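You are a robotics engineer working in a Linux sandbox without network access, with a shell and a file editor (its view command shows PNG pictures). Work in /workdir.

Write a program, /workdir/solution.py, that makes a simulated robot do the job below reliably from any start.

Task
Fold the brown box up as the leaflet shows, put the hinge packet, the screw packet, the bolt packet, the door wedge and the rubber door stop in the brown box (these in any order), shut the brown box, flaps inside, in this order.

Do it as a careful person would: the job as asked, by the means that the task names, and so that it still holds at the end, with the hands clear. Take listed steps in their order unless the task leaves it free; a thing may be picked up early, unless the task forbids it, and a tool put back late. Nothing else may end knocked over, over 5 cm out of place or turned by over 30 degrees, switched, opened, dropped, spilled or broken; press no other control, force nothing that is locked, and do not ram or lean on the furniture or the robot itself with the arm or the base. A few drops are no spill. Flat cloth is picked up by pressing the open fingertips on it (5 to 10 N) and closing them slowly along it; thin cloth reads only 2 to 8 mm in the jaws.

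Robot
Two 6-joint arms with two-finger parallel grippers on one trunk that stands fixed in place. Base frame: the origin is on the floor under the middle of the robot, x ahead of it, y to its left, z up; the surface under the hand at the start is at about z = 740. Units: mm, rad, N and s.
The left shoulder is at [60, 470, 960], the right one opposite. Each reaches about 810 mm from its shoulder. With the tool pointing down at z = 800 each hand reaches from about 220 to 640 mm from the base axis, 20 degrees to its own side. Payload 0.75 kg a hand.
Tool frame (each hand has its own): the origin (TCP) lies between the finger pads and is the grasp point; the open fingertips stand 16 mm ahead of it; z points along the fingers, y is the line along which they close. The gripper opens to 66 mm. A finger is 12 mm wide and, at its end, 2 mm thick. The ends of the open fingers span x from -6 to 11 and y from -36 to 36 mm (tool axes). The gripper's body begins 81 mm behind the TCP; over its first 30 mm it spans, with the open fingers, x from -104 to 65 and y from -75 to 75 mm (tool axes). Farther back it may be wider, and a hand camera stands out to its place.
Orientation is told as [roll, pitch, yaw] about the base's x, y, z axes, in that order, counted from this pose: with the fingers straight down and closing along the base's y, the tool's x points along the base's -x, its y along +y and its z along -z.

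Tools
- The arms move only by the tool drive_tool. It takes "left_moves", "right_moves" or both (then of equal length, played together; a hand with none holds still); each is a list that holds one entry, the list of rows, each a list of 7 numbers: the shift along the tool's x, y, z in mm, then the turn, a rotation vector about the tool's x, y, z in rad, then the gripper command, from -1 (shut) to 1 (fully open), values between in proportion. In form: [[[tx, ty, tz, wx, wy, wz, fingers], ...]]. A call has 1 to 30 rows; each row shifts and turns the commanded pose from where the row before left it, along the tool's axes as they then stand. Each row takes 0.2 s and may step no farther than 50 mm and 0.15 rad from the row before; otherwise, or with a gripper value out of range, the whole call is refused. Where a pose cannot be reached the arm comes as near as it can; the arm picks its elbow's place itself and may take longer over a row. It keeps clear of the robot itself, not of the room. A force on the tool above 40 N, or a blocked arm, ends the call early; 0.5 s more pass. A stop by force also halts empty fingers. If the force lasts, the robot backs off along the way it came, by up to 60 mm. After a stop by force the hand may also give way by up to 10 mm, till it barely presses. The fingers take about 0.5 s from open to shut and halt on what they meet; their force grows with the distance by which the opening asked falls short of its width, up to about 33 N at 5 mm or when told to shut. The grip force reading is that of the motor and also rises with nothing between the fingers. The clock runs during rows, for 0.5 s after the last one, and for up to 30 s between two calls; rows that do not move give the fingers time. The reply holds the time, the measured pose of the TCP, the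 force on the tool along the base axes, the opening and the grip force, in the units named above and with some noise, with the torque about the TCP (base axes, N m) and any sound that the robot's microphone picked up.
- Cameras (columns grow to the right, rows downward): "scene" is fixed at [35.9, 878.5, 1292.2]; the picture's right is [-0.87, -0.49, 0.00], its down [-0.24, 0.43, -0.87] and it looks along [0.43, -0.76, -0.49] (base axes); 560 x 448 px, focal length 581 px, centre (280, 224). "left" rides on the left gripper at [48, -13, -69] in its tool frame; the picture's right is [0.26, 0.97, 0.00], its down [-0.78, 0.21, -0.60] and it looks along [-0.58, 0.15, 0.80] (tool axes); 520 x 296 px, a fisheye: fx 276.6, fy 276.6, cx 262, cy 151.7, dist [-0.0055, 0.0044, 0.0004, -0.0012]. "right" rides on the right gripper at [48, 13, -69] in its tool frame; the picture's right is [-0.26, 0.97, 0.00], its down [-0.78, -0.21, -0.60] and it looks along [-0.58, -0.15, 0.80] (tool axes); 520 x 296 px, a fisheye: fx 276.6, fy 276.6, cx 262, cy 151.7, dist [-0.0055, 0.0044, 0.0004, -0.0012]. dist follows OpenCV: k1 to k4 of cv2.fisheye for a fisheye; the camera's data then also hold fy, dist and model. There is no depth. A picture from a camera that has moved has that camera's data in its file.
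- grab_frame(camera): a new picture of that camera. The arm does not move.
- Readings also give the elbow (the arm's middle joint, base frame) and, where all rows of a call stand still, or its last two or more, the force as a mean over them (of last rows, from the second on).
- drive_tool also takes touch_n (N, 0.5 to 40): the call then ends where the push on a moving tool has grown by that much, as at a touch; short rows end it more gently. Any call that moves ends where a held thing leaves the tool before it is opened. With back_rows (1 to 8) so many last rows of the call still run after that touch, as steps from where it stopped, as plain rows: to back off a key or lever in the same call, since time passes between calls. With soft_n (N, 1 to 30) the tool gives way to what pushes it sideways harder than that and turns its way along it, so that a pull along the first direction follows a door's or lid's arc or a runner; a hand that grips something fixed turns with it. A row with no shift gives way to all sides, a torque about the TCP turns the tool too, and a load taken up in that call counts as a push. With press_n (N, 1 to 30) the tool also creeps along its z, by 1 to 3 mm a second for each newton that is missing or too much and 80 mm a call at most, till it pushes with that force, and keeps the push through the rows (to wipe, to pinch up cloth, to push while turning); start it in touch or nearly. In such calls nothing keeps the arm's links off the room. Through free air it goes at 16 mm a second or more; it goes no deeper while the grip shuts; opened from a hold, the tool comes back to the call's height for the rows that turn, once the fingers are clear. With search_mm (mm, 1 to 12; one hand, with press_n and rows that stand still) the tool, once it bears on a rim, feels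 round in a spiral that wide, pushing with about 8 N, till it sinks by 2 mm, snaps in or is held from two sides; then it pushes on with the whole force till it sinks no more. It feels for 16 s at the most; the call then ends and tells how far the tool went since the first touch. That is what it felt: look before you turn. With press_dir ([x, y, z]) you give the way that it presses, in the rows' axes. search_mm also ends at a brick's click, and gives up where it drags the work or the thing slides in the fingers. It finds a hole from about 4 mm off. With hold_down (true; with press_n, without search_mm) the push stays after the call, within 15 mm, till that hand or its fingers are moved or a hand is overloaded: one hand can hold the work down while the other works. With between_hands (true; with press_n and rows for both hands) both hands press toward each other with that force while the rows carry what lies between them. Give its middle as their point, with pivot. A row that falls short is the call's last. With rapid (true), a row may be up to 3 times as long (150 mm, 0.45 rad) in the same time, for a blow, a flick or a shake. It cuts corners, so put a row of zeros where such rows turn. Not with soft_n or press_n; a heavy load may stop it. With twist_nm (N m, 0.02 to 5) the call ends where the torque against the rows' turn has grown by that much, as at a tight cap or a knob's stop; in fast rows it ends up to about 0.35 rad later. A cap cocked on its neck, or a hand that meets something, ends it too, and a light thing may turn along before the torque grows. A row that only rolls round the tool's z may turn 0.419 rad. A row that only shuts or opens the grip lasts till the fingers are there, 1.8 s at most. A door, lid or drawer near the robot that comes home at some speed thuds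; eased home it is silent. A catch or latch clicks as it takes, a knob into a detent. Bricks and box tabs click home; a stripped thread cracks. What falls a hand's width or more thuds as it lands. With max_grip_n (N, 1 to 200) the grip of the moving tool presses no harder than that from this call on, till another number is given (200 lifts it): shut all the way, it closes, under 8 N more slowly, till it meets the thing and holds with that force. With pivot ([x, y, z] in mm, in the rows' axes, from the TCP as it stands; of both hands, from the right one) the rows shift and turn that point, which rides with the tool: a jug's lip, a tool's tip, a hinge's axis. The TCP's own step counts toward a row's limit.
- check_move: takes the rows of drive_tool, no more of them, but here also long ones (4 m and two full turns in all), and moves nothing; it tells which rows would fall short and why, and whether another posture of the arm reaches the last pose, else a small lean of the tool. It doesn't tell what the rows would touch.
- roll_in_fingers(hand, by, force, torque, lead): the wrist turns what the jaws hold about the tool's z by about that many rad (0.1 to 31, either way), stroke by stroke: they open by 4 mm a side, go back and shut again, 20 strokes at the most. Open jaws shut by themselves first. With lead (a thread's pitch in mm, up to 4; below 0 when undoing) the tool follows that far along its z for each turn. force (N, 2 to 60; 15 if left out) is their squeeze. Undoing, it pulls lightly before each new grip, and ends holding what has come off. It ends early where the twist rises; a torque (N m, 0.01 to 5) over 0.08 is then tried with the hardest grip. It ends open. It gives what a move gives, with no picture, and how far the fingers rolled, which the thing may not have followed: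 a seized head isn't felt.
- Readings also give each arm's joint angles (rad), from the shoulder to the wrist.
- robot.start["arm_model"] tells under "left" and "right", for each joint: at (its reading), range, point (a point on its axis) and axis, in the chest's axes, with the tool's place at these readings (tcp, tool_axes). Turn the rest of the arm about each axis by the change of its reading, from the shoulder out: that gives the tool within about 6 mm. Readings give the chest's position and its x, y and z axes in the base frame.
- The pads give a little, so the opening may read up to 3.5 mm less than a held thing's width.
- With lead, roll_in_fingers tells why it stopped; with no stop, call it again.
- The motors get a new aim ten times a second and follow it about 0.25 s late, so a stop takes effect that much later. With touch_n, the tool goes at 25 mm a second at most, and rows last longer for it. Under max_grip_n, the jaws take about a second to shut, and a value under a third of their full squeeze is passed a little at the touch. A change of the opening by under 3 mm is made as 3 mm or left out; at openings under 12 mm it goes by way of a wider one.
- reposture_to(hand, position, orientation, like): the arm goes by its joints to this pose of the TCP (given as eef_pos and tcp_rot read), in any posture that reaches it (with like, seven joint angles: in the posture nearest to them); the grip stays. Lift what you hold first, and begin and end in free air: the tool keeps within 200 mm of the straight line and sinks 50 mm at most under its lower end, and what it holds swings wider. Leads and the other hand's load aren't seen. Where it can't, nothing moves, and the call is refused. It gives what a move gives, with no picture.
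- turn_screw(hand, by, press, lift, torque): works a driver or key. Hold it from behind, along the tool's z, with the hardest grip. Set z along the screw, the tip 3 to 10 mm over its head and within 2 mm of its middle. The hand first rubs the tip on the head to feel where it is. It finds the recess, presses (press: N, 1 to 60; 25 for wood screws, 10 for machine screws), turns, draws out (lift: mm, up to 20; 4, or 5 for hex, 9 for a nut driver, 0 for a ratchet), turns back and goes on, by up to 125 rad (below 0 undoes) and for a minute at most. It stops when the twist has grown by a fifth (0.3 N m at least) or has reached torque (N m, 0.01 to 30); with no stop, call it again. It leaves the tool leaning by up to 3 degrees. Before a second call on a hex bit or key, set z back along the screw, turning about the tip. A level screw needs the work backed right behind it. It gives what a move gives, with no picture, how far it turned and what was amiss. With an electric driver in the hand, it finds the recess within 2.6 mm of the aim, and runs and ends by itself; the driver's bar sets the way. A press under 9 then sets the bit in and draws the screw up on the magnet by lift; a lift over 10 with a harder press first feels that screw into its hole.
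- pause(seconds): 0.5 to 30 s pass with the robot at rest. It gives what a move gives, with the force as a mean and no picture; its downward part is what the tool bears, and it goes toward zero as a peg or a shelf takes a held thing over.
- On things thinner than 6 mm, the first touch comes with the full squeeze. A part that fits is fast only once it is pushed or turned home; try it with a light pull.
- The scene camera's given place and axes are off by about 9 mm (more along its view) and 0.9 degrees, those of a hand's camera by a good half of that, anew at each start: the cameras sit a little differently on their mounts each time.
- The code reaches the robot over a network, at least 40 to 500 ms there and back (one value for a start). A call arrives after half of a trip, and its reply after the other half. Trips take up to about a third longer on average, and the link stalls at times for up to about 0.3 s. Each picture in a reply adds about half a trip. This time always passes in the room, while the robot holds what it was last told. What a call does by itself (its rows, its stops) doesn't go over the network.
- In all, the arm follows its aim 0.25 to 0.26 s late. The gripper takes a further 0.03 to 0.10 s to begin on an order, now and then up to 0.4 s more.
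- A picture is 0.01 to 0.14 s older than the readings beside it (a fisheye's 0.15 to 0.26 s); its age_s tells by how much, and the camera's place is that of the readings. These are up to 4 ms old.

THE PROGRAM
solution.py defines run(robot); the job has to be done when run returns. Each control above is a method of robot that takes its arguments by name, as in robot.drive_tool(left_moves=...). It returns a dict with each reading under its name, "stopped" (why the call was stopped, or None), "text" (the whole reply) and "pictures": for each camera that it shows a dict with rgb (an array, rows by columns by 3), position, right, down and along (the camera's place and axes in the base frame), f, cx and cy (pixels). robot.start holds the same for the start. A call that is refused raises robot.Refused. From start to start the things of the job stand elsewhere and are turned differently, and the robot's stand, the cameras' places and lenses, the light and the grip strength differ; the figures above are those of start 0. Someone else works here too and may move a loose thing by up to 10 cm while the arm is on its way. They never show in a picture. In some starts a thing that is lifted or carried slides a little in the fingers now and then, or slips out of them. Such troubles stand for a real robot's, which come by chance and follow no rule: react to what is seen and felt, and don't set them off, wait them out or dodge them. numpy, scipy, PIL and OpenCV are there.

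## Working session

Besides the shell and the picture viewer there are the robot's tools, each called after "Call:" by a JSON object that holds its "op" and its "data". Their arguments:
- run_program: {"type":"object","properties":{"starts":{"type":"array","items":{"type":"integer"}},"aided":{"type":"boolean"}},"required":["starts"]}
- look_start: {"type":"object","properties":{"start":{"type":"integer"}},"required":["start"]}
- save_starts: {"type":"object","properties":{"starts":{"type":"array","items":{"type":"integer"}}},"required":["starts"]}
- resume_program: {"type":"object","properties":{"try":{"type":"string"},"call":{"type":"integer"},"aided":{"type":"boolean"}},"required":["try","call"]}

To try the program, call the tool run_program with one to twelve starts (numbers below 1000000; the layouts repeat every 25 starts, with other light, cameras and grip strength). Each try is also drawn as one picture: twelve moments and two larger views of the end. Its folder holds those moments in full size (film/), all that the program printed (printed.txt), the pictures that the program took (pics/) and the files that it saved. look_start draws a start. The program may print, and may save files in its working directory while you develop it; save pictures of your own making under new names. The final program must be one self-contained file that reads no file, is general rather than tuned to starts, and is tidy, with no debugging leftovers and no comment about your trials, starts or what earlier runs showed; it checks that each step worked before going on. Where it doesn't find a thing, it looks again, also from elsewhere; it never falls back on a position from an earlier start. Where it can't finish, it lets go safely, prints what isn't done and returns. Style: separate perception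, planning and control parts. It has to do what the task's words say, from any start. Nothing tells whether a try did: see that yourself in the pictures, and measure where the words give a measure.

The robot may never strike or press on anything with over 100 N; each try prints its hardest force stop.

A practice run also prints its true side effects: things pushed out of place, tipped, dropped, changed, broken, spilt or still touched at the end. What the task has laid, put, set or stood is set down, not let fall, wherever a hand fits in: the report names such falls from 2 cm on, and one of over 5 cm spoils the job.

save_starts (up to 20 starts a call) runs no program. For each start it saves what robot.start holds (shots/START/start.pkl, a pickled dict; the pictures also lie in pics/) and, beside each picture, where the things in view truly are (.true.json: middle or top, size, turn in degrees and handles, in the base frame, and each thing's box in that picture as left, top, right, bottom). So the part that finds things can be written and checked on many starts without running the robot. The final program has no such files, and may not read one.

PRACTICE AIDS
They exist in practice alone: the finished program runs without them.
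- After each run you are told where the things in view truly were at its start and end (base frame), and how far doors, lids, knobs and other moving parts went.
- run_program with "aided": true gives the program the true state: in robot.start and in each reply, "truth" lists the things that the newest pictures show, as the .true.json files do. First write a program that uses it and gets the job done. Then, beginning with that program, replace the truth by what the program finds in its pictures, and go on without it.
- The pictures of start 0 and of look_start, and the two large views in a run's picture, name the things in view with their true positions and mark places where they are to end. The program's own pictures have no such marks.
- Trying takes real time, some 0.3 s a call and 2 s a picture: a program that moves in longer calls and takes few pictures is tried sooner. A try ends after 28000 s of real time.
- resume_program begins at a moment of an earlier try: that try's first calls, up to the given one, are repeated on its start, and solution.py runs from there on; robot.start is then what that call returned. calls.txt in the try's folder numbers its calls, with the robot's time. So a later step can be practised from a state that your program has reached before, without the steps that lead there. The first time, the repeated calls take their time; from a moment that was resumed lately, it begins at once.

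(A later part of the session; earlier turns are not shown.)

```bash
cd /workdir; wc -l src/*; cat mk.sh; cat src/e_plan.py
```

```text
   203 src/a_head.py
   173 src/c_model.py
   405 src/d_vision.py
   694 src/e_plan.py
   234 src/f_control.py
   698 src/h_job.py
  2407 total
#!/bin/bash
# mk.sh [harness] [python settings] [run folder pattern] [stage]
cd /workdir; cat src/*.py > dev/prog.py; cp dev/prog.py solution.py
if [ -n "$1" ]; then
 cat dev/$1.py >> solution.py; echo -e "CHEAT=False; UPTO=99; SKIP=(); STATE=None\n$2" >> solution.py
 [ -n "$3" ] && python3 - "$3" "$4" <<'P'
import sys,glob,pickle,base64
r=sorted(glob.glob('/workdir/runs/'+sys.argv[1]+'*'))[0]; k=int(sys.argv[2]); n,b,*x=pickle.load(open(r+'/log.pkl','rb'))[1][k if k<20 else 1000+k]; k=x[0] if x else k
open('/workdir/solution.py','a').write('STATE=(%d,%d,%r)\n'%(k,n,base64.b64encode(b))); print(r,'call',n)
P
fi
python3 -m py_compile solution.py


# ======================================================================================
# Planning
# ======================================================================================

Goal = namedtuple('Goal', 'point axes offset force opening')
Call = namedtuple('Call', 'correction options')
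NEARLY_SHUT = 157               # how far back wall and lid are bent together when the flap is taken in hand
TUCKED = 108                    # the angle at which the flap of the lid passes behind the front wall


def tool_of(goal):
    return Pose(goal.point - goal.axes @ goal.offset, goal.axes)


class Script:
    """Rows for one hand, cut into calls. It begins with a pose that the hand reaches through free air.

    Each row puts the point `offset` of the tool at `point` and has it push with `force`.
    They are given in the script's frame and kept in the base frame.
    """

    def __init__(self, frame, point, axes, opening=OPEN, offset=TIP, force=(0, 0, 0)):
        self.frame, self.steps = frame, []
        self._add(Goal(vec(*point), axes, vec(*offset), vec(*force), opening))

    def _add(self, goal):
        self.last, frame = goal, self.frame
        self.steps.append(goal._replace(point=frame.outward(goal.point), axes=frame.axes @ goal.axes,
                                        force=frame.axes @ goal.force))

    def to(self, point=None, axes=None, opening=None, force=None, offset=None, pace=1.0, rows=1):
        """A straight move; what is left out stays as it is."""
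        old = self.last
        new = Goal(*(was if wanted is None else np.array(wanted, float)
                     for was, wanted in zip(old, (point, axes, offset, force, opening))))
        twist = rotvec_of(old.axes.T @ new.axes)
        length = max(np.linalg.norm(new.point - old.point), np.linalg.norm(new.offset - old.offset))
        count = int(np.ceil(max(rows, length / (35 * pace), np.linalg.norm(twist) / (0.131 * pace),
                                np.linalg.norm(new.force - old.force) / 4) - 0.05))
        for u in np.arange(1, count + 1) / count:
            self._add(Goal(*(a + (b - a) * u for a, b in zip(old, new)))._replace(axes=old.axes @ rotation(twist * u)))
        return self

    def by(self, shift, **how):
        return self.to(self.last.point + shift, **how)

    def grip(self):
        return self.to(opening=0, rows=3).to(rows=2).call()

    def call(self, **options):
        self.steps.append(Call(None, options))
        return self

    def settle(self):
        """End the call and correct the hand's aim by where it has come to rest, which is in free air."""
        self.steps.append(Call('place', {}))
        return self

    def ease_to(self, point):
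        """A move that ends slowly, after which the aim is corrected."""
        way = self.last.point - point
        return self.to(point + unit(way) * min(12, np.linalg.norm(way) / 2)).to(point, rows=3).settle()

    def bear(self, **options):
        """End the call and correct the hand's downward push by the force that it feels."""
        self.steps.append(Call('force', options))
        return self

    @property
    def goals(self):
        return [step for step in self.steps if isinstance(step, Goal)]


# ---- What the arms can reach

GRIPPER_BODY = np.array([(x, y * s, -81.0) for x, y in ((20, 75), (-20, 75), (65, 35), (-104, 30)) for s in (1, -1)])
JOINT_MARGIN = vec(0.05, 0.02, 0.05, 0.08, 0.08, 0.08)


def joint_path(arm, script):
    """The joint angles along a script, or None if the arm cannot follow it."""
    path = []
    for goal in script.goals:
        tool = tool_of(goal)
        q = arm.inverse(tool) - arm.errors[:6]
        x, _, z = tool.outward(GRIPPER_BODY).T
        off_room = (x < max(595, goal.point[0]) + 0.45 * (z - TABLE)).all() and z.min() > TABLE + 22
        if x.min() < arm.trunk + 30:
            sent = arm.joints_for(tool) + arm.give(q, goal.force, goal.axes @ goal.offset)
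            x, _, z = arm.forward(sent).outward(GRIPPER_BODY).T
        off_trunk = (x > arm.trunk - 36 * (z > 960)).all()
        smooth = q[4] > 0.17 and (not path or np.abs(q - path[-1]).max() < 0.5)
        if not (arm.stretch(tool) < 588 and off_trunk and off_room and smooth
                and (q > arm.LOWEST + JOINT_MARGIN).all() and (q < arm.HIGHEST - JOINT_MARGIN).all()):
            return None
        path.append(q)


def headroom(obstacle, tip):
    """How high the fingertips have to be here for the hand to pass over the obstacle's points."""
    distance = np.linalg.norm(obstacle[:, :2] - tip[:2], axis=1)
    return np.max(obstacle[:, 2] + np.interp(distance, (60, 115, 165, 265), (22, -60, -60, -260)))


def choose(arm, write, orientations, both_rolls=True, roll=0.0, then=lambda script: script):
    """The script for the first orientation that the arm can follow, with the wrist rolled nearest to `roll`.

    `then` adds what has to be possible afterwards.
    """
    for axes in orientations:
        paths = [(joint_path(arm, then(write(each))), each) for each in (axes, rolled(axes))[:1 + both_rolls]]
        efforts = [(np.abs(path[:, 5] - roll).max(), each) for path, each in paths if path is not None]
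        if efforts:
            return write(min(efforts, key=lambda pair: pair[0])[1])
    raise OutOfReach(f'the {arm.name} hand cannot reach')


def is_possible(plan, *arguments):
    try:
        plan(*arguments)
    except OutOfReach:
        return False
    return True


def swung(axes, most, step=4):
    """An orientation, then ever farther swung about the line along which the fingers close."""
    return [turn(axes[:, 1], angle) @ axes for angle in sorted(np.arange(-most, most + 1, step), key=abs)]


def leaned(arm, frame, point, axes, most, step=4):
    """An orientation, then ever more leaning toward the shoulder or away from the trunk."""
    ways = [np.cross(UP, way) @ frame.axes for way in (arm.shoulder - frame.outward(point), X)]
    return [axes] + [turn(way, angle) @ axes for angle in range(step, most + 1, step) for way in ways]


def fingertip(axes, way, opening):
    """The lowest corner of the fingertip that lies toward `way`, in the tool frame."""
    return TIP + (-np.clip(axes[2, 0] * 100, -5, 5), np.sign(axes[:, 1] @ way) * (opening / 2 + 1), 0)


def aim_camera(arm, frame, target, distance, axes):
    sight = axes @ unit((-0.38, 0.15 * arm.side, 1))
    return Script(frame, target - sight * distance + axes @ (TIP - arm.mount.origin), axes).to().call()


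def plan_look(arm, frame, target, axes, distance, roll=0.0, both_rolls=True):
    orientations = leaned(arm, frame, target, axes, 40)
    return choose(arm, lambda each: aim_camera(arm, frame, target, distance, each), orientations, both_rolls, roll)


def plan_calibration(arm, blank, count):
    """Views of the flat blank from many sides and with many rolls of the wrist."""
    random, views = np.random.default_rng(0), []
    for spin in (0, -90, 90, -170, -45, 45, -135, 0, -90, 90)[:count]:
        for _ in range(200):
            axes = turn(X, random.uniform(-35, 35)) @ turn(Y, random.uniform(-35, 35)) @ turn(UP, spin * arm.side) @ DOWN
            target = blank.outward((random.uniform(-70, 70), random.uniform(-110, 240), 0))
            script = aim_camera(arm, BASE, target, random.uniform(220, 330), axes)
            path, (x, _, z) = joint_path(arm, script), script.last.point
            if path is not None and 260 < x < 520 and z > TABLE + 80 and path[0, 4] > 0.35:
                views.append((path[0, 5], script))
                break
    return [script for _, script in sorted(views, key=lambda pair: pair[0])]


# ---- Folding

Flap = namedtuple('Flap', 'hinge outward length')


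def flap_of(name, along):
    """A flap of the lying blank, with the point of its hinge at which it is worked."""
    panel = PANELS[name]
    if name == 'wall top':
        return Flap(vec(along, -132, 0), panel.outward, 49.0)
    hinge = panel.hinge + np.abs(np.cross(panel.outward, UP)) * along
    return Flap(hinge, panel.outward, ((panel.outline - hinge) @ panel.outward).max())


def rest_after(peak):
    """The angle to which a crease springs back."""
    return 0.63 * (peak - 17.5) + 1.3


def reach_of(flap, angle):
    """How far the flap's edge stands out beyond its crease, seen from above."""
    return flap.length * cos(angle) + CARD * sin(angle)


def stand_for(flap, angle):
    """How far behind the crease the inner finger stands, so that the outer one comes down beside the flap."""
    return min(flap.length + 6, OPEN - 5 - reach_of(flap, angle))


def crease_stroke(length, angle, stand, peak):
    """One finger stands on the card behind the crease while the other lifts the flap by its edge and bends it.

    Returns (tilt of the hand, angle of the flap, opening) for the part in which the edge sticks to the finger,
    and for the part in which it slides.
    """
    def state(tilt, bend):
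        if bend <= 90 + tilt:
            return tilt, bend, length * cos(bend - tilt) + CARD * sin(bend - tilt) + stand * cos(tilt) - CARD * sin(tilt)
        return tilt, bend, (CARD + stand * sin(bend) + CARD * cos(bend)) / sin(bend - tilt)

    sticking, sliding = [], []
    for tilt in np.linspace(0, 38, 9):
        bend = tilt + np.degrees(np.arcsin(min(1, sin(angle) + stand / length * sin(tilt))))
        sticking.append(state(tilt, bend))
        if bend - tilt >= 56:
            end = peak if stand > 0.72 * length else min(peak, 132)
            for bend in np.linspace(bend, end, int(max(0, end - bend) / 8) + 2)[1:]:
                tilt = max(tilt, min(38, bend - 65)) if bend < 140 else np.interp(bend, (140, 155, 178), (38, 32, 7))
                sliding.append(state(tilt, bend))
            break
    return sticking, sliding


def add_stroke(script, flap, angle, stand, peak):
    """Go on from a pinch: bend the flap, let go of it and lift the hand."""
    spot, level = script.last.point, script.last.axes
    sticking, sliding = crease_stroke(flap.length, angle, stand, peak)

    def hand(tilt, opening, squeeze=0):
        return dict(axes=turn(np.cross(flap.outward, UP), tilt) @ level, opening=max(0, opening - squeeze),
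                    offset=fingertip(level, -flap.outward, opening))

    for k, (tilt, _, opening) in enumerate(sticking[1:], 1):
        script.to(**hand(tilt, opening, 8), pace=0.65)
        if k in (3, 6, len(sticking) - 1):
            script.bear(max_grip_n=8 if k > 3 else 12 if angle < 12 else 10)
    for tilt, _, opening in sliding:
        script.to(**hand(tilt, opening, 2), force=script.last.force * (1, 1, 0) - 16 * UP, pace=0.46, rows=2)
    if sliding:
        script.to(rows=2).call(max_grip_n=18)
    tilt, _, opening = (sticking + sliding)[-1]
    script.to(**hand(tilt, opening + 4), force=-12 * UP)
    for tilt, _, opening in [state for state in sliding[-2::-1] if state[1] > 130]:
        script.to(**hand(tilt, opening + 4), pace=0.6)
    script.to(**hand(min(tilt, 20), OPEN), rows=5).to(**hand(4, OPEN), force=-2 * UP)
    return script.to(spot + UP * 5, force=0 * UP).to(spot + UP * 70).call()


def plan_pinch(arm, frame, flap, angle, peak):
    """Stand one finger behind a crease and close the other on the flap's edge, so that a stroke can follow."""
    stand = stand_for(flap, angle)
    spot, width = flap.hinge - flap.outward * (stand + 1) + UP * 2 * CARD, stand + reach_of(flap, angle)

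    def write(axes):
        axes = turn(np.cross(flap.outward, UP), -2.6 if angle < 12 else 0) @ axes
        script = Script(frame, spot + UP * 60, axes, offset=fingertip(axes, -flap.outward, OPEN))
        script.ease_to(spot + UP * (flap.length * sin(min(angle, 40)) + 9))
        script.to(spot + UP * 6, pace=0.3).to(spot, force=-2 * UP, pace=0.15).to(force=-20 * UP).to().call()
        script.to(opening=width - (14 if angle < 33 else 8), offset=fingertip(axes, -flap.outward, width),
                  force=-20 * UP - flap.outward * (4.5 + 1.5 * frame.axes[0] @ flap.outward))
        return script.bear(max_grip_n=12 if angle < 12 else 10)

    return choose(arm, write, swung(tool_axes(-UP, flap.outward), 40),
                  then=lambda script: add_stroke(script, flap, angle, stand, peak))


def plan_hold(arm, frame, y, away, opening=OPEN):
    """Press the card onto the table with a hand that leans away, its camera toward the other hand."""
    spot = vec(0, y, 2 * CARD)
    axes = tool_axes(-UP - away, X)
    axes = axes if axes[:, 0] @ away < 0 else rolled(axes)

    def write(axes):
        script = Script(frame, spot + UP * 90, axes, opening, TIP + X * 4).ease_to(spot + UP * 18)
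        return script.to(spot, force=-2 * UP, pace=0.15).to(force=-15 * UP).to().call()

    return choose(arm, write, swung(axes, 16), both_rolls=False)


def plan_overbend(arm, frame, flap, angle):
    """Sweep a standing wall as far inward as it goes, with the outer finger."""
    hinge, radius, peak = flap.hinge + UP * CARD, 42, 146

    def ray(bend):
        return flap.outward * cos(bend) + UP * sin(bend)

    def contact(bend):
        if bend >= 90:
            return hinge + ray(bend) * radius - ray(bend + 90) * CARD
        return hinge + ray(bend) * flap.length - ray(bend + 90) * CARD - UP * (flap.length - radius)

    def write(axes):
        beside = contact(angle) + flap.outward * 10
        script = Script(frame, beside + UP * 50, axes, offset=fingertip(axes, flap.outward, OPEN - 2))
        script.ease_to(beside + UP * 22).to(beside, pace=0.35).to(contact(angle), pace=0.17)
        for bend in np.linspace(angle, peak, int((peak - angle) / 6) + 2)[1:]:
            script.to(contact(bend), force=ray(bend + 90) * 5.5 * min(1, (bend - angle) / 50))
        script.to(force=-flap.outward * 6 - UP * 14).bear().to(force=-flap.outward * 9 - UP * 22).to().bear()
        script.to(force=-flap.outward * 10 - UP * 26).to(rows=2).call().to(force=ray(peak + 90) * 4, rows=3)
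        for bend in np.linspace(peak, 105, 6)[1:]:
            script.to(contact(bend), force=0 * UP)
        return script.to(contact(95) + flap.outward * 12).by(UP * 50).call()

    return choose(arm, write, swung(tool_axes(-UP, flap.outward), 40))


def plan_ear(arm, box, side, end, peak):
< truncated lines 327-384 >
...)
        first = under_inner_wall(wall)
        start = vec(0, on_inner_wall(wall, folds)[1] - 18, 3) if wall < 25 else first['point'] - Y * 35
        script = Script(frame, start + UP * 90, first['axes'], 0, first['offset']).ease_to(start + UP * 17)
        script.to(start, pace=0.17).by(Y * 23, pace=0.17)
        for angle in np.linspace(wall, 70, int((70 - wall) / 5) + 2):
            script.to(**under_inner_wall(angle), pace=0.35)
        script.to(behind_inner_wall(folds + 20, 16)[0], **hand(0, OPEN), force=vec(0, 3, -3), pace=0.17).call()
        for angle in np.linspace(folds + 20, 108, 9)[1:]:
            script.to(behind_inner_wall(angle, 14)[0], force=vec(0, 4, np.interp(angle, (folds + 20, 85), (-3, -18))))
        point, normal = behind_inner_wall(118)
        return script.to().call().to(point, force=normal * 8, pace=0.12).to().call()

    return choose(arm, write, swung(tool_axes(-UP, Y), 8))


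def take_wall(script):
    """Go on from a roll, till the fingers have the front wall and the inner wall between them down to the floor.

    The inner fingertip stays on the inner wall's face till that is steep; before, its edge would jam between the pads.
    """
    axes = script.last.axes

    def hand(opening):
        return dict(opening=opening, offset=fingertip(axes, Y, opening))

    script.to(**hand(41), rows=3).to(behind_inner_wall(132)[0], **hand(36), pace=0.15)
    script.to((0, -63, 23), **hand(20), force=-3 * UP, pace=0.1).to().call()
    return script.to((0, -59, 9), **hand(24), force=-6 * UP, pace=0.12).call()


def plan_straddle(arm, frame):
    """Put the open fingers astride the rolled wall."""
    def write(axes):
        return Script(frame, (0, -76, 110), axes, 36).ease_to(vec(0, -76, 66)).to((0, -76, 16), pace=0.3)

    return choose(arm, write, swung(tool_axes(-UP, Y), 8))


def rock_wall(script, width):
    """Squeeze the rolled wall with a hand that leans inward and then rights itself.

    The inner finger so rises with the inner wall while its tabs ride over the floor to their slots.
    """
    level = tool_axes(-UP, Y * np.sign(script.last.axes[1, 1]))
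    top, lean = vec(0, -END_Y - CARD, 49), turn(X, -9) @ level

    def on_outer_finger(opening):
        return fingertip(level, -Y, opening - 2) - UP * 43

    script.to(top, lean, width + 6, -8 * UP, on_outer_finger(width + 6), pace=0.3).call(max_grip_n=12)
    script.to(opening=0, offset=on_outer_finger(width + 3), rows=3)
    return script.to(axes=turn(X, 1) @ level, offset=on_outer_finger(max(10, width - 9)), rows=7).to(rows=2).call()


def leave_wall(script):
    """Let go of the squeezed wall so gently that its tabs stay over their slots."""
    script.to(axes=turn(X, -5) @ script.last.axes, rows=3).call().to(rows=3).call(max_grip_n=14)
    script.to(opening=20, rows=6).call(max_grip_n=14)
    return script.by(UP * 5, force=0 * UP, rows=3).to(opening=OPEN, rows=3).by(UP * 70)


def plan_press(arm, frame, top, force):
    """Press on the top of the box with both open fingers."""
    def write(axes):
        script = Script(frame, top + UP * 45, axes).ease_to(top + UP * 14).to(top, pace=0.15)
        return script.to(force=-force * UP).to(rows=2).to(force=0 * UP).by(UP * 45).call()

    return choose(arm, write, swung(tool_axes(-UP, X), 8))


def plan_drag(arm, box, station):
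    """Pinch a standing wall and slide the box to a station."""
    goal = box.pose.inverse().then(station)
    count = int(max(np.linalg.norm(goal.origin), abs(goal.yaw) * 3.5) / 15) + 1
    walls = [(flap_of(name, along), box.angles[name]) for along in (0, -45, 45)
             for name in ('front wall', 'right side', 'left side') if 55 < box.angles.get(name, 0) < 110]
    for wall, angle in walls:
        upward = wall.outward * cos(angle) + UP * sin(angle)
        point = wall.hinge + upward * 27 + (Y * 3.3 if wall.outward[1] else 0)

        def write(axes):
            script = Script(box.pose, point + UP * 65, axes, 44).ease_to(point + UP * 38).to(point, pace=0.4).grip()
            for u in np.arange(1, count + 1) / count:
                step = Pose(goal.origin * u, turn(UP, goal.yaw * u))
                script.to(step.outward(point), step.axes @ axes)
            return script.to(rows=2).to(opening=44, rows=3).by(UP * 65).call()

        try:
            return choose(arm, write, [axes for along in (upward + UP, UP, UP - wall.outward * 0.15)
                                       for axes in swung(tool_axes(-along, wall.outward), 12)])
        except OutOfReach:
            continue
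    raise OutOfReach(f'the {arm.name} hand finds no wall to drag the box by')


# ---- The lid

def back_ray(angle):
    return vec(0, cos(angle), sin(angle))


def on_lid(wall, lid, along, above=0.0):
    """A point `along` the lid from its hinge and `above` its inner face's middle plane."""
    return vec(0, END_Y, CARD) + WALL * back_ray(wall) + along * back_ray(wall + lid) + above * back_ray(wall + lid + 90)


def from_the_front(lean):
    """A hand that reaches in from the front wall's side, its camera on top."""
    axes = tool_axes(back_ray(lean - 90), X)
    return axes if axes[2, 0] > 0 else rolled(axes)


def plan_steady(arm, box, side):
    """Hold the box down by a side wall, clear of the lid's way."""
    point = vec(side * (SIDE_X + 33 * cos(box.angles[sided('side', side)])), -34, 34)

    def write(axes):
        script = Script(box.pose, point + UP * 65, axes, 30).ease_to(point + UP * 35)
        return script.to(point, pace=0.3).grip().to(force=-10 * UP).call()

    return choose(arm, write, swung(from_the_front(45), 12), both_rolls=False)


def plan_break_back_wall(arm, box, side):
    """Pinch a wing of the lying lid and swing lid and back wall up as one."""
    angle, peak = max(0, box.angles.get('back wall', 0)), 65
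    across = X * side * (WING_X + 14 * cos(box.angles[sided('lid wing', side)]))

    def write(axes):
        def at(bend):
            return on_lid(bend, 0, 80, 14) + across, turn(X, bend) @ axes

        point, entry = at(angle)
        script = Script(box.pose, point + UP * 80, entry, 36).ease_to(point + UP * 42 - X * side * 5)
        script.to(point, pace=0.35).grip()
        for bend in np.linspace(angle, peak, 16)[1:]:
            script.to(*at(bend))
        script.to(rows=2).call()
        for bend in np.linspace(peak, 28, 9)[1:]:
            script.to(*at(bend))
        return script.to(opening=40, rows=3).by(-script.last.axes[:, 2] * 70).call()

    axes = turn(Y, -10 * side) @ tool_axes(-back_ray(68), X)
    return choose(arm, write, swung(axes, 8))


def on_lid_outside(total):
    """Where the lid is pushed, when back wall and lid are bent by `total` together."""
    along = np.interp(total, (20, 90, 135), (120, 110, 95))
    return on_lid(min(total, 90), max(0, total - 90), along, -np.interp(total, (15, 30), (9, 3)))


def lid_under(tip):
    """The angle of the lid when it bears against a fingertip and the back wall is upright."""
    _, y, z = tip - on_lid(90, 0, 0)
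    return np.degrees(np.arctan2(-y, z)) + 0.6


BEHIND_LID = tool_axes(-back_ray(45), Y)


def push_lid(script, start, end, force=2.5):
    """Add the rows that push the lid on from one angle to another."""
    axes = max((BEHIND_LID, rolled(BEHIND_LID)), key=lambda axes: axes[:, 0] @ script.last.axes[:, 0])
    for total in np.linspace(start, end, int(abs(end - start) / 4.5) + 2)[1:]:
        tilt = np.interp(total, (100, 160), (0, 18))
        script.to(on_lid_outside(total), turn(X, tilt) @ axes, force=back_ray(total + 90) * force)
    return script


def plan_raise_lid(arm, box, total):
    """Get behind the lid with shut fingers and push it up."""
    _, y, z = on_lid(box.angles['back wall'], box.angles.get('lid', 0), 115) - Y * END_Y
    start = np.degrees(np.arctan2(z, y))
    behind = on_lid_outside(start) + (0, 60, -20)

    def write(axes):
        script = Script(box.pose, behind * (1, 1, 0) + UP * (z + 110), axes, 0).ease_to(behind)
        return push_lid(script.to(on_lid_outside(start) - UP * 20), start, total, 2)

    return choose(arm, write, [BEHIND_LID])


def plan_raise_bent_lid(arm, box, total):
    """The same for a lid that has sprung open: the back wall has to be upright first, or the wings catch on the ears."""
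    wall, lid = box.angles['back wall'], box.angles['lid']
    behind = on_lid(wall, lid, 12, -3) + Y * 30

    def write(axes):
        script = Script(box.pose, behind + (0, 60, 130), axes, 0).ease_to(behind)
        for bend in np.linspace(wall, 90, 8):
            script.to(on_lid(bend, lid, 12, -3), force=back_ray(bend + lid + 90) * 4, pace=0.3)
        return push_lid(script.to(on_lid_outside(total), pace=0.3), total, total, 2)

    return choose(arm, write, [BEHIND_LID])


def plan_fence(arm, box):
    """Stand the fingertips before the front wall, so that the box cannot slide that way."""
    def write(axes):
        return Script(box.pose, (0, -170, 90), axes).ease_to(vec(0, -105, 32)).to((0, -90, 32), pace=0.3).call()

    return choose(arm, write, swung(from_the_front(45), 8), both_rolls=False)


def on_flap(box, lid, flap, radius):
    """A point on the outside of the lid's flap and the normal into it."""
    wall = box.angles['back wall']
    normal = back_ray(wall + lid + flap + 90)
    return on_lid(wall, lid, LID) + radius * back_ray(wall + lid + flap) - CARD * normal, normal


def plan_tuck(arm, box):
    """Bend the flap of the nearly shut lid in, so that it points behind the front wall."""
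    lid, rest = box.angles['lid'], box.angles['lid flap']

    def write(axes):
        point, _ = on_flap(box, lid, rest, 28)
        script = Script(box.pose, point + (0, -45, 25), axes, offset=TIP + X * 5).ease_to(point - Y * 14)
        for flap in np.linspace(rest, TUCKED, 9):
            point, normal = on_flap(box, lid, flap, 28)
            script.to(point, force=normal * (flap - rest) / 6, pace=0.15)
        return script.to().call()

    return choose(arm, write, swung(from_the_front(35), 8), both_rolls=False)


def follow_flap(script, box, start, end):
    """Add the rows that keep the flap bent in while the lid comes down."""
    count = int((end - start) / 4.5) + 1
    for lid, radius in zip(np.linspace(start, end, count + 1)[1:], np.linspace(28, 26, count + 1)[1:]):
        script.to(on_flap(box, lid, TUCKED - (lid - start) / 2, radius)[0])
    return script


# ---- The fittings

WAYS = np.array([(cos(a), sin(a)) for a in range(0, 360, 5)])


def gap(a, b):
    """The distance between the convex hulls of two sets of points, seen from above; negative if they overlap."""
    return ((b[:, :2] @ WAYS.T).min(0) - (a[:, :2] @ WAYS.T).max(0)).max()


def footprint(box):
    return box.pose.outward(Shape(box.angles).edge_points(slice(None, None, 3)))


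def room_taken(box):
    """Points for the hands to keep clear of; a half-raised lid is taken to stand rather high."""
    if not 14 < box.angles.get('back wall', 0) < 60:
        return footprint(box)
    return np.vstack([footprint(box), footprint(Box(box.pose, {**box.angles, 'back wall': 48, 'lid': 8}))])


Grasp = namedtuple('Grasp', 'point axes width')


def finger_prints(fitting, grasp, opening, height):
    """The room that each open finger takes up below a height."""
    return [fitting.pose.outward(grasp.point + np.array(
        [(x * (6 + 0.22 * up), sign * (opening / 2 + out * (2 + 0.3 * up)), -up)
         for x in (-1, 1) for out in (0, 1) for up in (0, height)]) @ grasp.axes.T) for sign in (1, -1)]


def grasps(fitting, lean):
    """Ways to hold a fitting, in its own frame, with the hand leaning by no more than `lean`; the best first."""
    length, width, height = fitting.size
    if fitting.is_round:
        closings = [(turn(UP, angle - fitting.pose.yaw) @ X, width) for angle in range(0, 180, 15)]
    else:
        closings = [(Y, width)] + [(X, length)] * bool(length < 58 and fitting.name in PACKETS)
    point = vec(fitting.stance.hold, 0, max(4.0, height - 18))
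    for swing in sorted(range(-lean, lean + 1, 5), key=abs):
        for closing, span in closings:
            yield Grasp(point, turn(closing, swing) @ tool_axes(-UP, closing), span)


def walls_of(box):
    shape = Shape(box.angles)
    return [box.pose.outward(shape.places[name].outward(PANELS[name].outline))
            for name in ('left side', 'right side', 'inner wall', 'left back ear', 'right back ear')]


Transfer = namedtuple('Transfer', 'pick place put_back target width')


def plan_transfer(arm, fitting, targets, obstacles, height, lean):
    """Scripts to pick a fitting up, to set it down in one of the target poses, and to put it back.

    `height` is how high it arrives over the target. A round thing ends with the fingers closing along the target's y.
    """
    def set_down(grasp, axes, target, height):
        script = Script(target, grasp.point + UP * height, axes, 0).to().settle()
        return script.to(grasp.point + UP * 8, pace=0.3).to(grasp.point, pace=0.12).to().call()

    for grasp in grasps(fitting, lean):
        opening = next((each for each, up in ((OPEN, 20), (grasp.width + 16, 20), (grasp.width + 9, 0)) if each <= OPEN and all(
            gap(finger, obstacle) > 2 for finger in finger_prints(fitting, grasp, each, up) for obstacle in obstacles)), None)
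        if opening is None:
            continue
        spin = turn(UP, fitting.is_round * (90 - np.degrees(np.arctan2(grasp.axes[1, 1], grasp.axes[0, 1]))))
        options = []
        for axes in (grasp.axes, rolled(grasp.axes)):
            pick = Script(fitting.pose, grasp.point + UP * 70, axes, opening).ease_to(grasp.point + UP * 32)
            pick.to(grasp.point, pace=0.15).to().call(touch_n=16)
            path = joint_path(arm, pick)
            for target in targets if path is not None else ():
                target = Pose(target.origin, target.axes @ spin)
                place = set_down(grasp, axes, target, TABLE + height - target.origin[2])
                end = joint_path(arm, place)
                if end is not None:
                    options.append((abs(path[0, 5]) + abs(end[0, 5] - path[0, 5]),
                                    Transfer(pick, place, set_down(grasp, axes, fitting.pose, 40), target, grasp.width)))
        if options:
            return min(options, key=lambda option: option[0])[1]
    raise OutOfReach(f'the {arm.name} hand cannot take the {fitting.name}')


def plan_draw(arm, fitting, shift):
    """Press on a fitting with shut fingers and slide it."""
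    top = fitting.pose.outward((fitting.stance.hold * (1.8 if fitting.size[2] < 25 else 0), 0, fitting.size[2]))

    def write(axes):
        script = Script(BASE, top + UP * 60, axes, 0).ease_to(top + UP * 14).to(top, pace=0.15)
        script.to(force=-6 * UP).by(shift, force=-6 * UP + unit(shift) * 2, pace=0.35).to().call()
        return script.to(force=0 * UP).by(UP * 60).call()

    return choose(arm, write, leaned(arm, BASE, top, tool_axes(-UP, np.cross(UP, shift)), 48))
```

```bash
cd /workdir; sed -n 325,400p src/e_plan.py
```

```text
    return choose(arm, write, leaned(arm, box.pose, hinge, tool_axes(-UP, X), 3, 3))


def front_ray(angle):
    return vec(0, -cos(angle), sin(angle))


def on_inner_wall(wall, folds, radius=44.7):
    """A point of the inner wall when the front wall and the two folds of its top have these angles."""
    return vec(0, -END_Y, CARD) + WALL * front_ray(wall) + 6.7 * front_ray(wall + folds / 2) + radius * front_ray(wall + folds)


def behind_inner_wall(folds, radius=32):
    """Where a fingertip pushes the inner wall of the standing front wall down, and which way."""
    normal = front_ray(182 + folds)
    return on_inner_wall(92, folds, radius) - 3 * normal, normal


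def plan_roll(arm, frame, wall, folds):
    """Raise the front wall and bend the inner wall down over the ears.

    The inner finger scoops a lying wall up by its inner wall. Where that hangs over, the outer finger pushes the wall up.
    """
    def write(axes):
        def hand(tilt, opening, way=Y):
            return dict(axes=turn(X, tilt) @ axes, opening=opening, offset=fingertip(axes, way, opening))

        def under_inner_wall(angle):
            bent, tilt = folds + np.interp(angle, (0, 10, 90), (10, 22, 25)), np.interp(angle, (15, 70), (38, 0))
            point = (on_inner_wall(angle, bent) - 3 * front_ray(angle + bent + 90)
                     - np.interp(angle, (0, 60, 90), (24, 22, 12.7)) * front_ray(min(angle + bent, 107 - tilt)))
            return dict(point=np.maximum(point, (-np.inf, -np.inf, 3)), **hand(tilt, np.interp(angle, (50, 85), (0, OPEN))))

        if folds > 75:
            behind, back_off = vec(0, -END_Y, CARD) + 38 * front_ray(wall) - 9 * front_ray(wall + 90), front_ray(52)
            script = Script(frame, behind + back_off * 40 + UP * 50, **hand(38, OPEN, -Y)).ease_to(behind + back_off * 40)
            script.to(behind, pace=0.3).to((0, -END_Y - 2, 40), force=Y * 4, pace=0.2).call().to(**hand(38, 48, -Y), rows=3)
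            point, normal = behind_inner_wall(118)
            return script.to(point, **hand(0, 40), force=normal * 6, pace=0.4).to().call()
        first = under_inner_wall(wall)
        start = vec(0, on_inner_wall(wall, folds)[1] - 18, 3) if wall < 25 else first['point'] - Y * 35
        script = Script(frame, start + UP * 90, first['axes'], 0, first['offset']).ease_to(start + UP * 17)
        script.to(start, pace=0.17).by(Y * 23, pace=0.17)
        for angle in np.linspace(wall, 70, int((70 - wall) / 5) + 2):
            script.to(**under_inner_wall(angle), pace=0.35)
        script.to(behind_inner_wall(folds + 20, 16)[0], **hand(0, OPEN), force=vec(0, 3, -3), pace=0.17).call()
        for angle in np.linspace(folds + 20, 108, 9)[1:]:
            script.to(behind_inner_wall(angle, 14)[0], force=vec(0, 4, np.interp(angle, (folds + 20, 85), (-3, -18))))
        point, normal = behind_inner_wall(118)
        return script.to().call().to(point, force=normal * 8, pace=0.12).to().call()

    return choose(arm, write, swung(tool_axes(-UP, Y), 8))


def take_wall(script):
    """Go on from a roll, till the fingers have the front wall and the inner wall between them down to the floor.

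    The inner fingertip stays on the inner wall's face till that is steep; before, its edge would jam between the pads.
    """
    axes = script.last.axes

    def hand(opening):
        return dict(opening=opening, offset=fingertip(axes, Y, opening))

    script.to(**hand(41), rows=3).to(behind_inner_wall(132)[0], **hand(36), pace=0.15)
    script.to((0, -63, 23), **hand(20), force=-3 * UP, pace=0.1).to().call()
    return script.to((0, -59, 9), **hand(24), force=-6 * UP, pace=0.12).call()


def plan_straddle(arm, frame):
    """Put the open fingers astride the rolled wall."""
    def write(axes):
        return Script(frame, (0, -76, 110), axes, 36).ease_to(vec(0, -76, 66)).to((0, -76, 16), pace=0.3)

    return choose(arm, write, swung(tool_axes(-UP, Y), 8))
```

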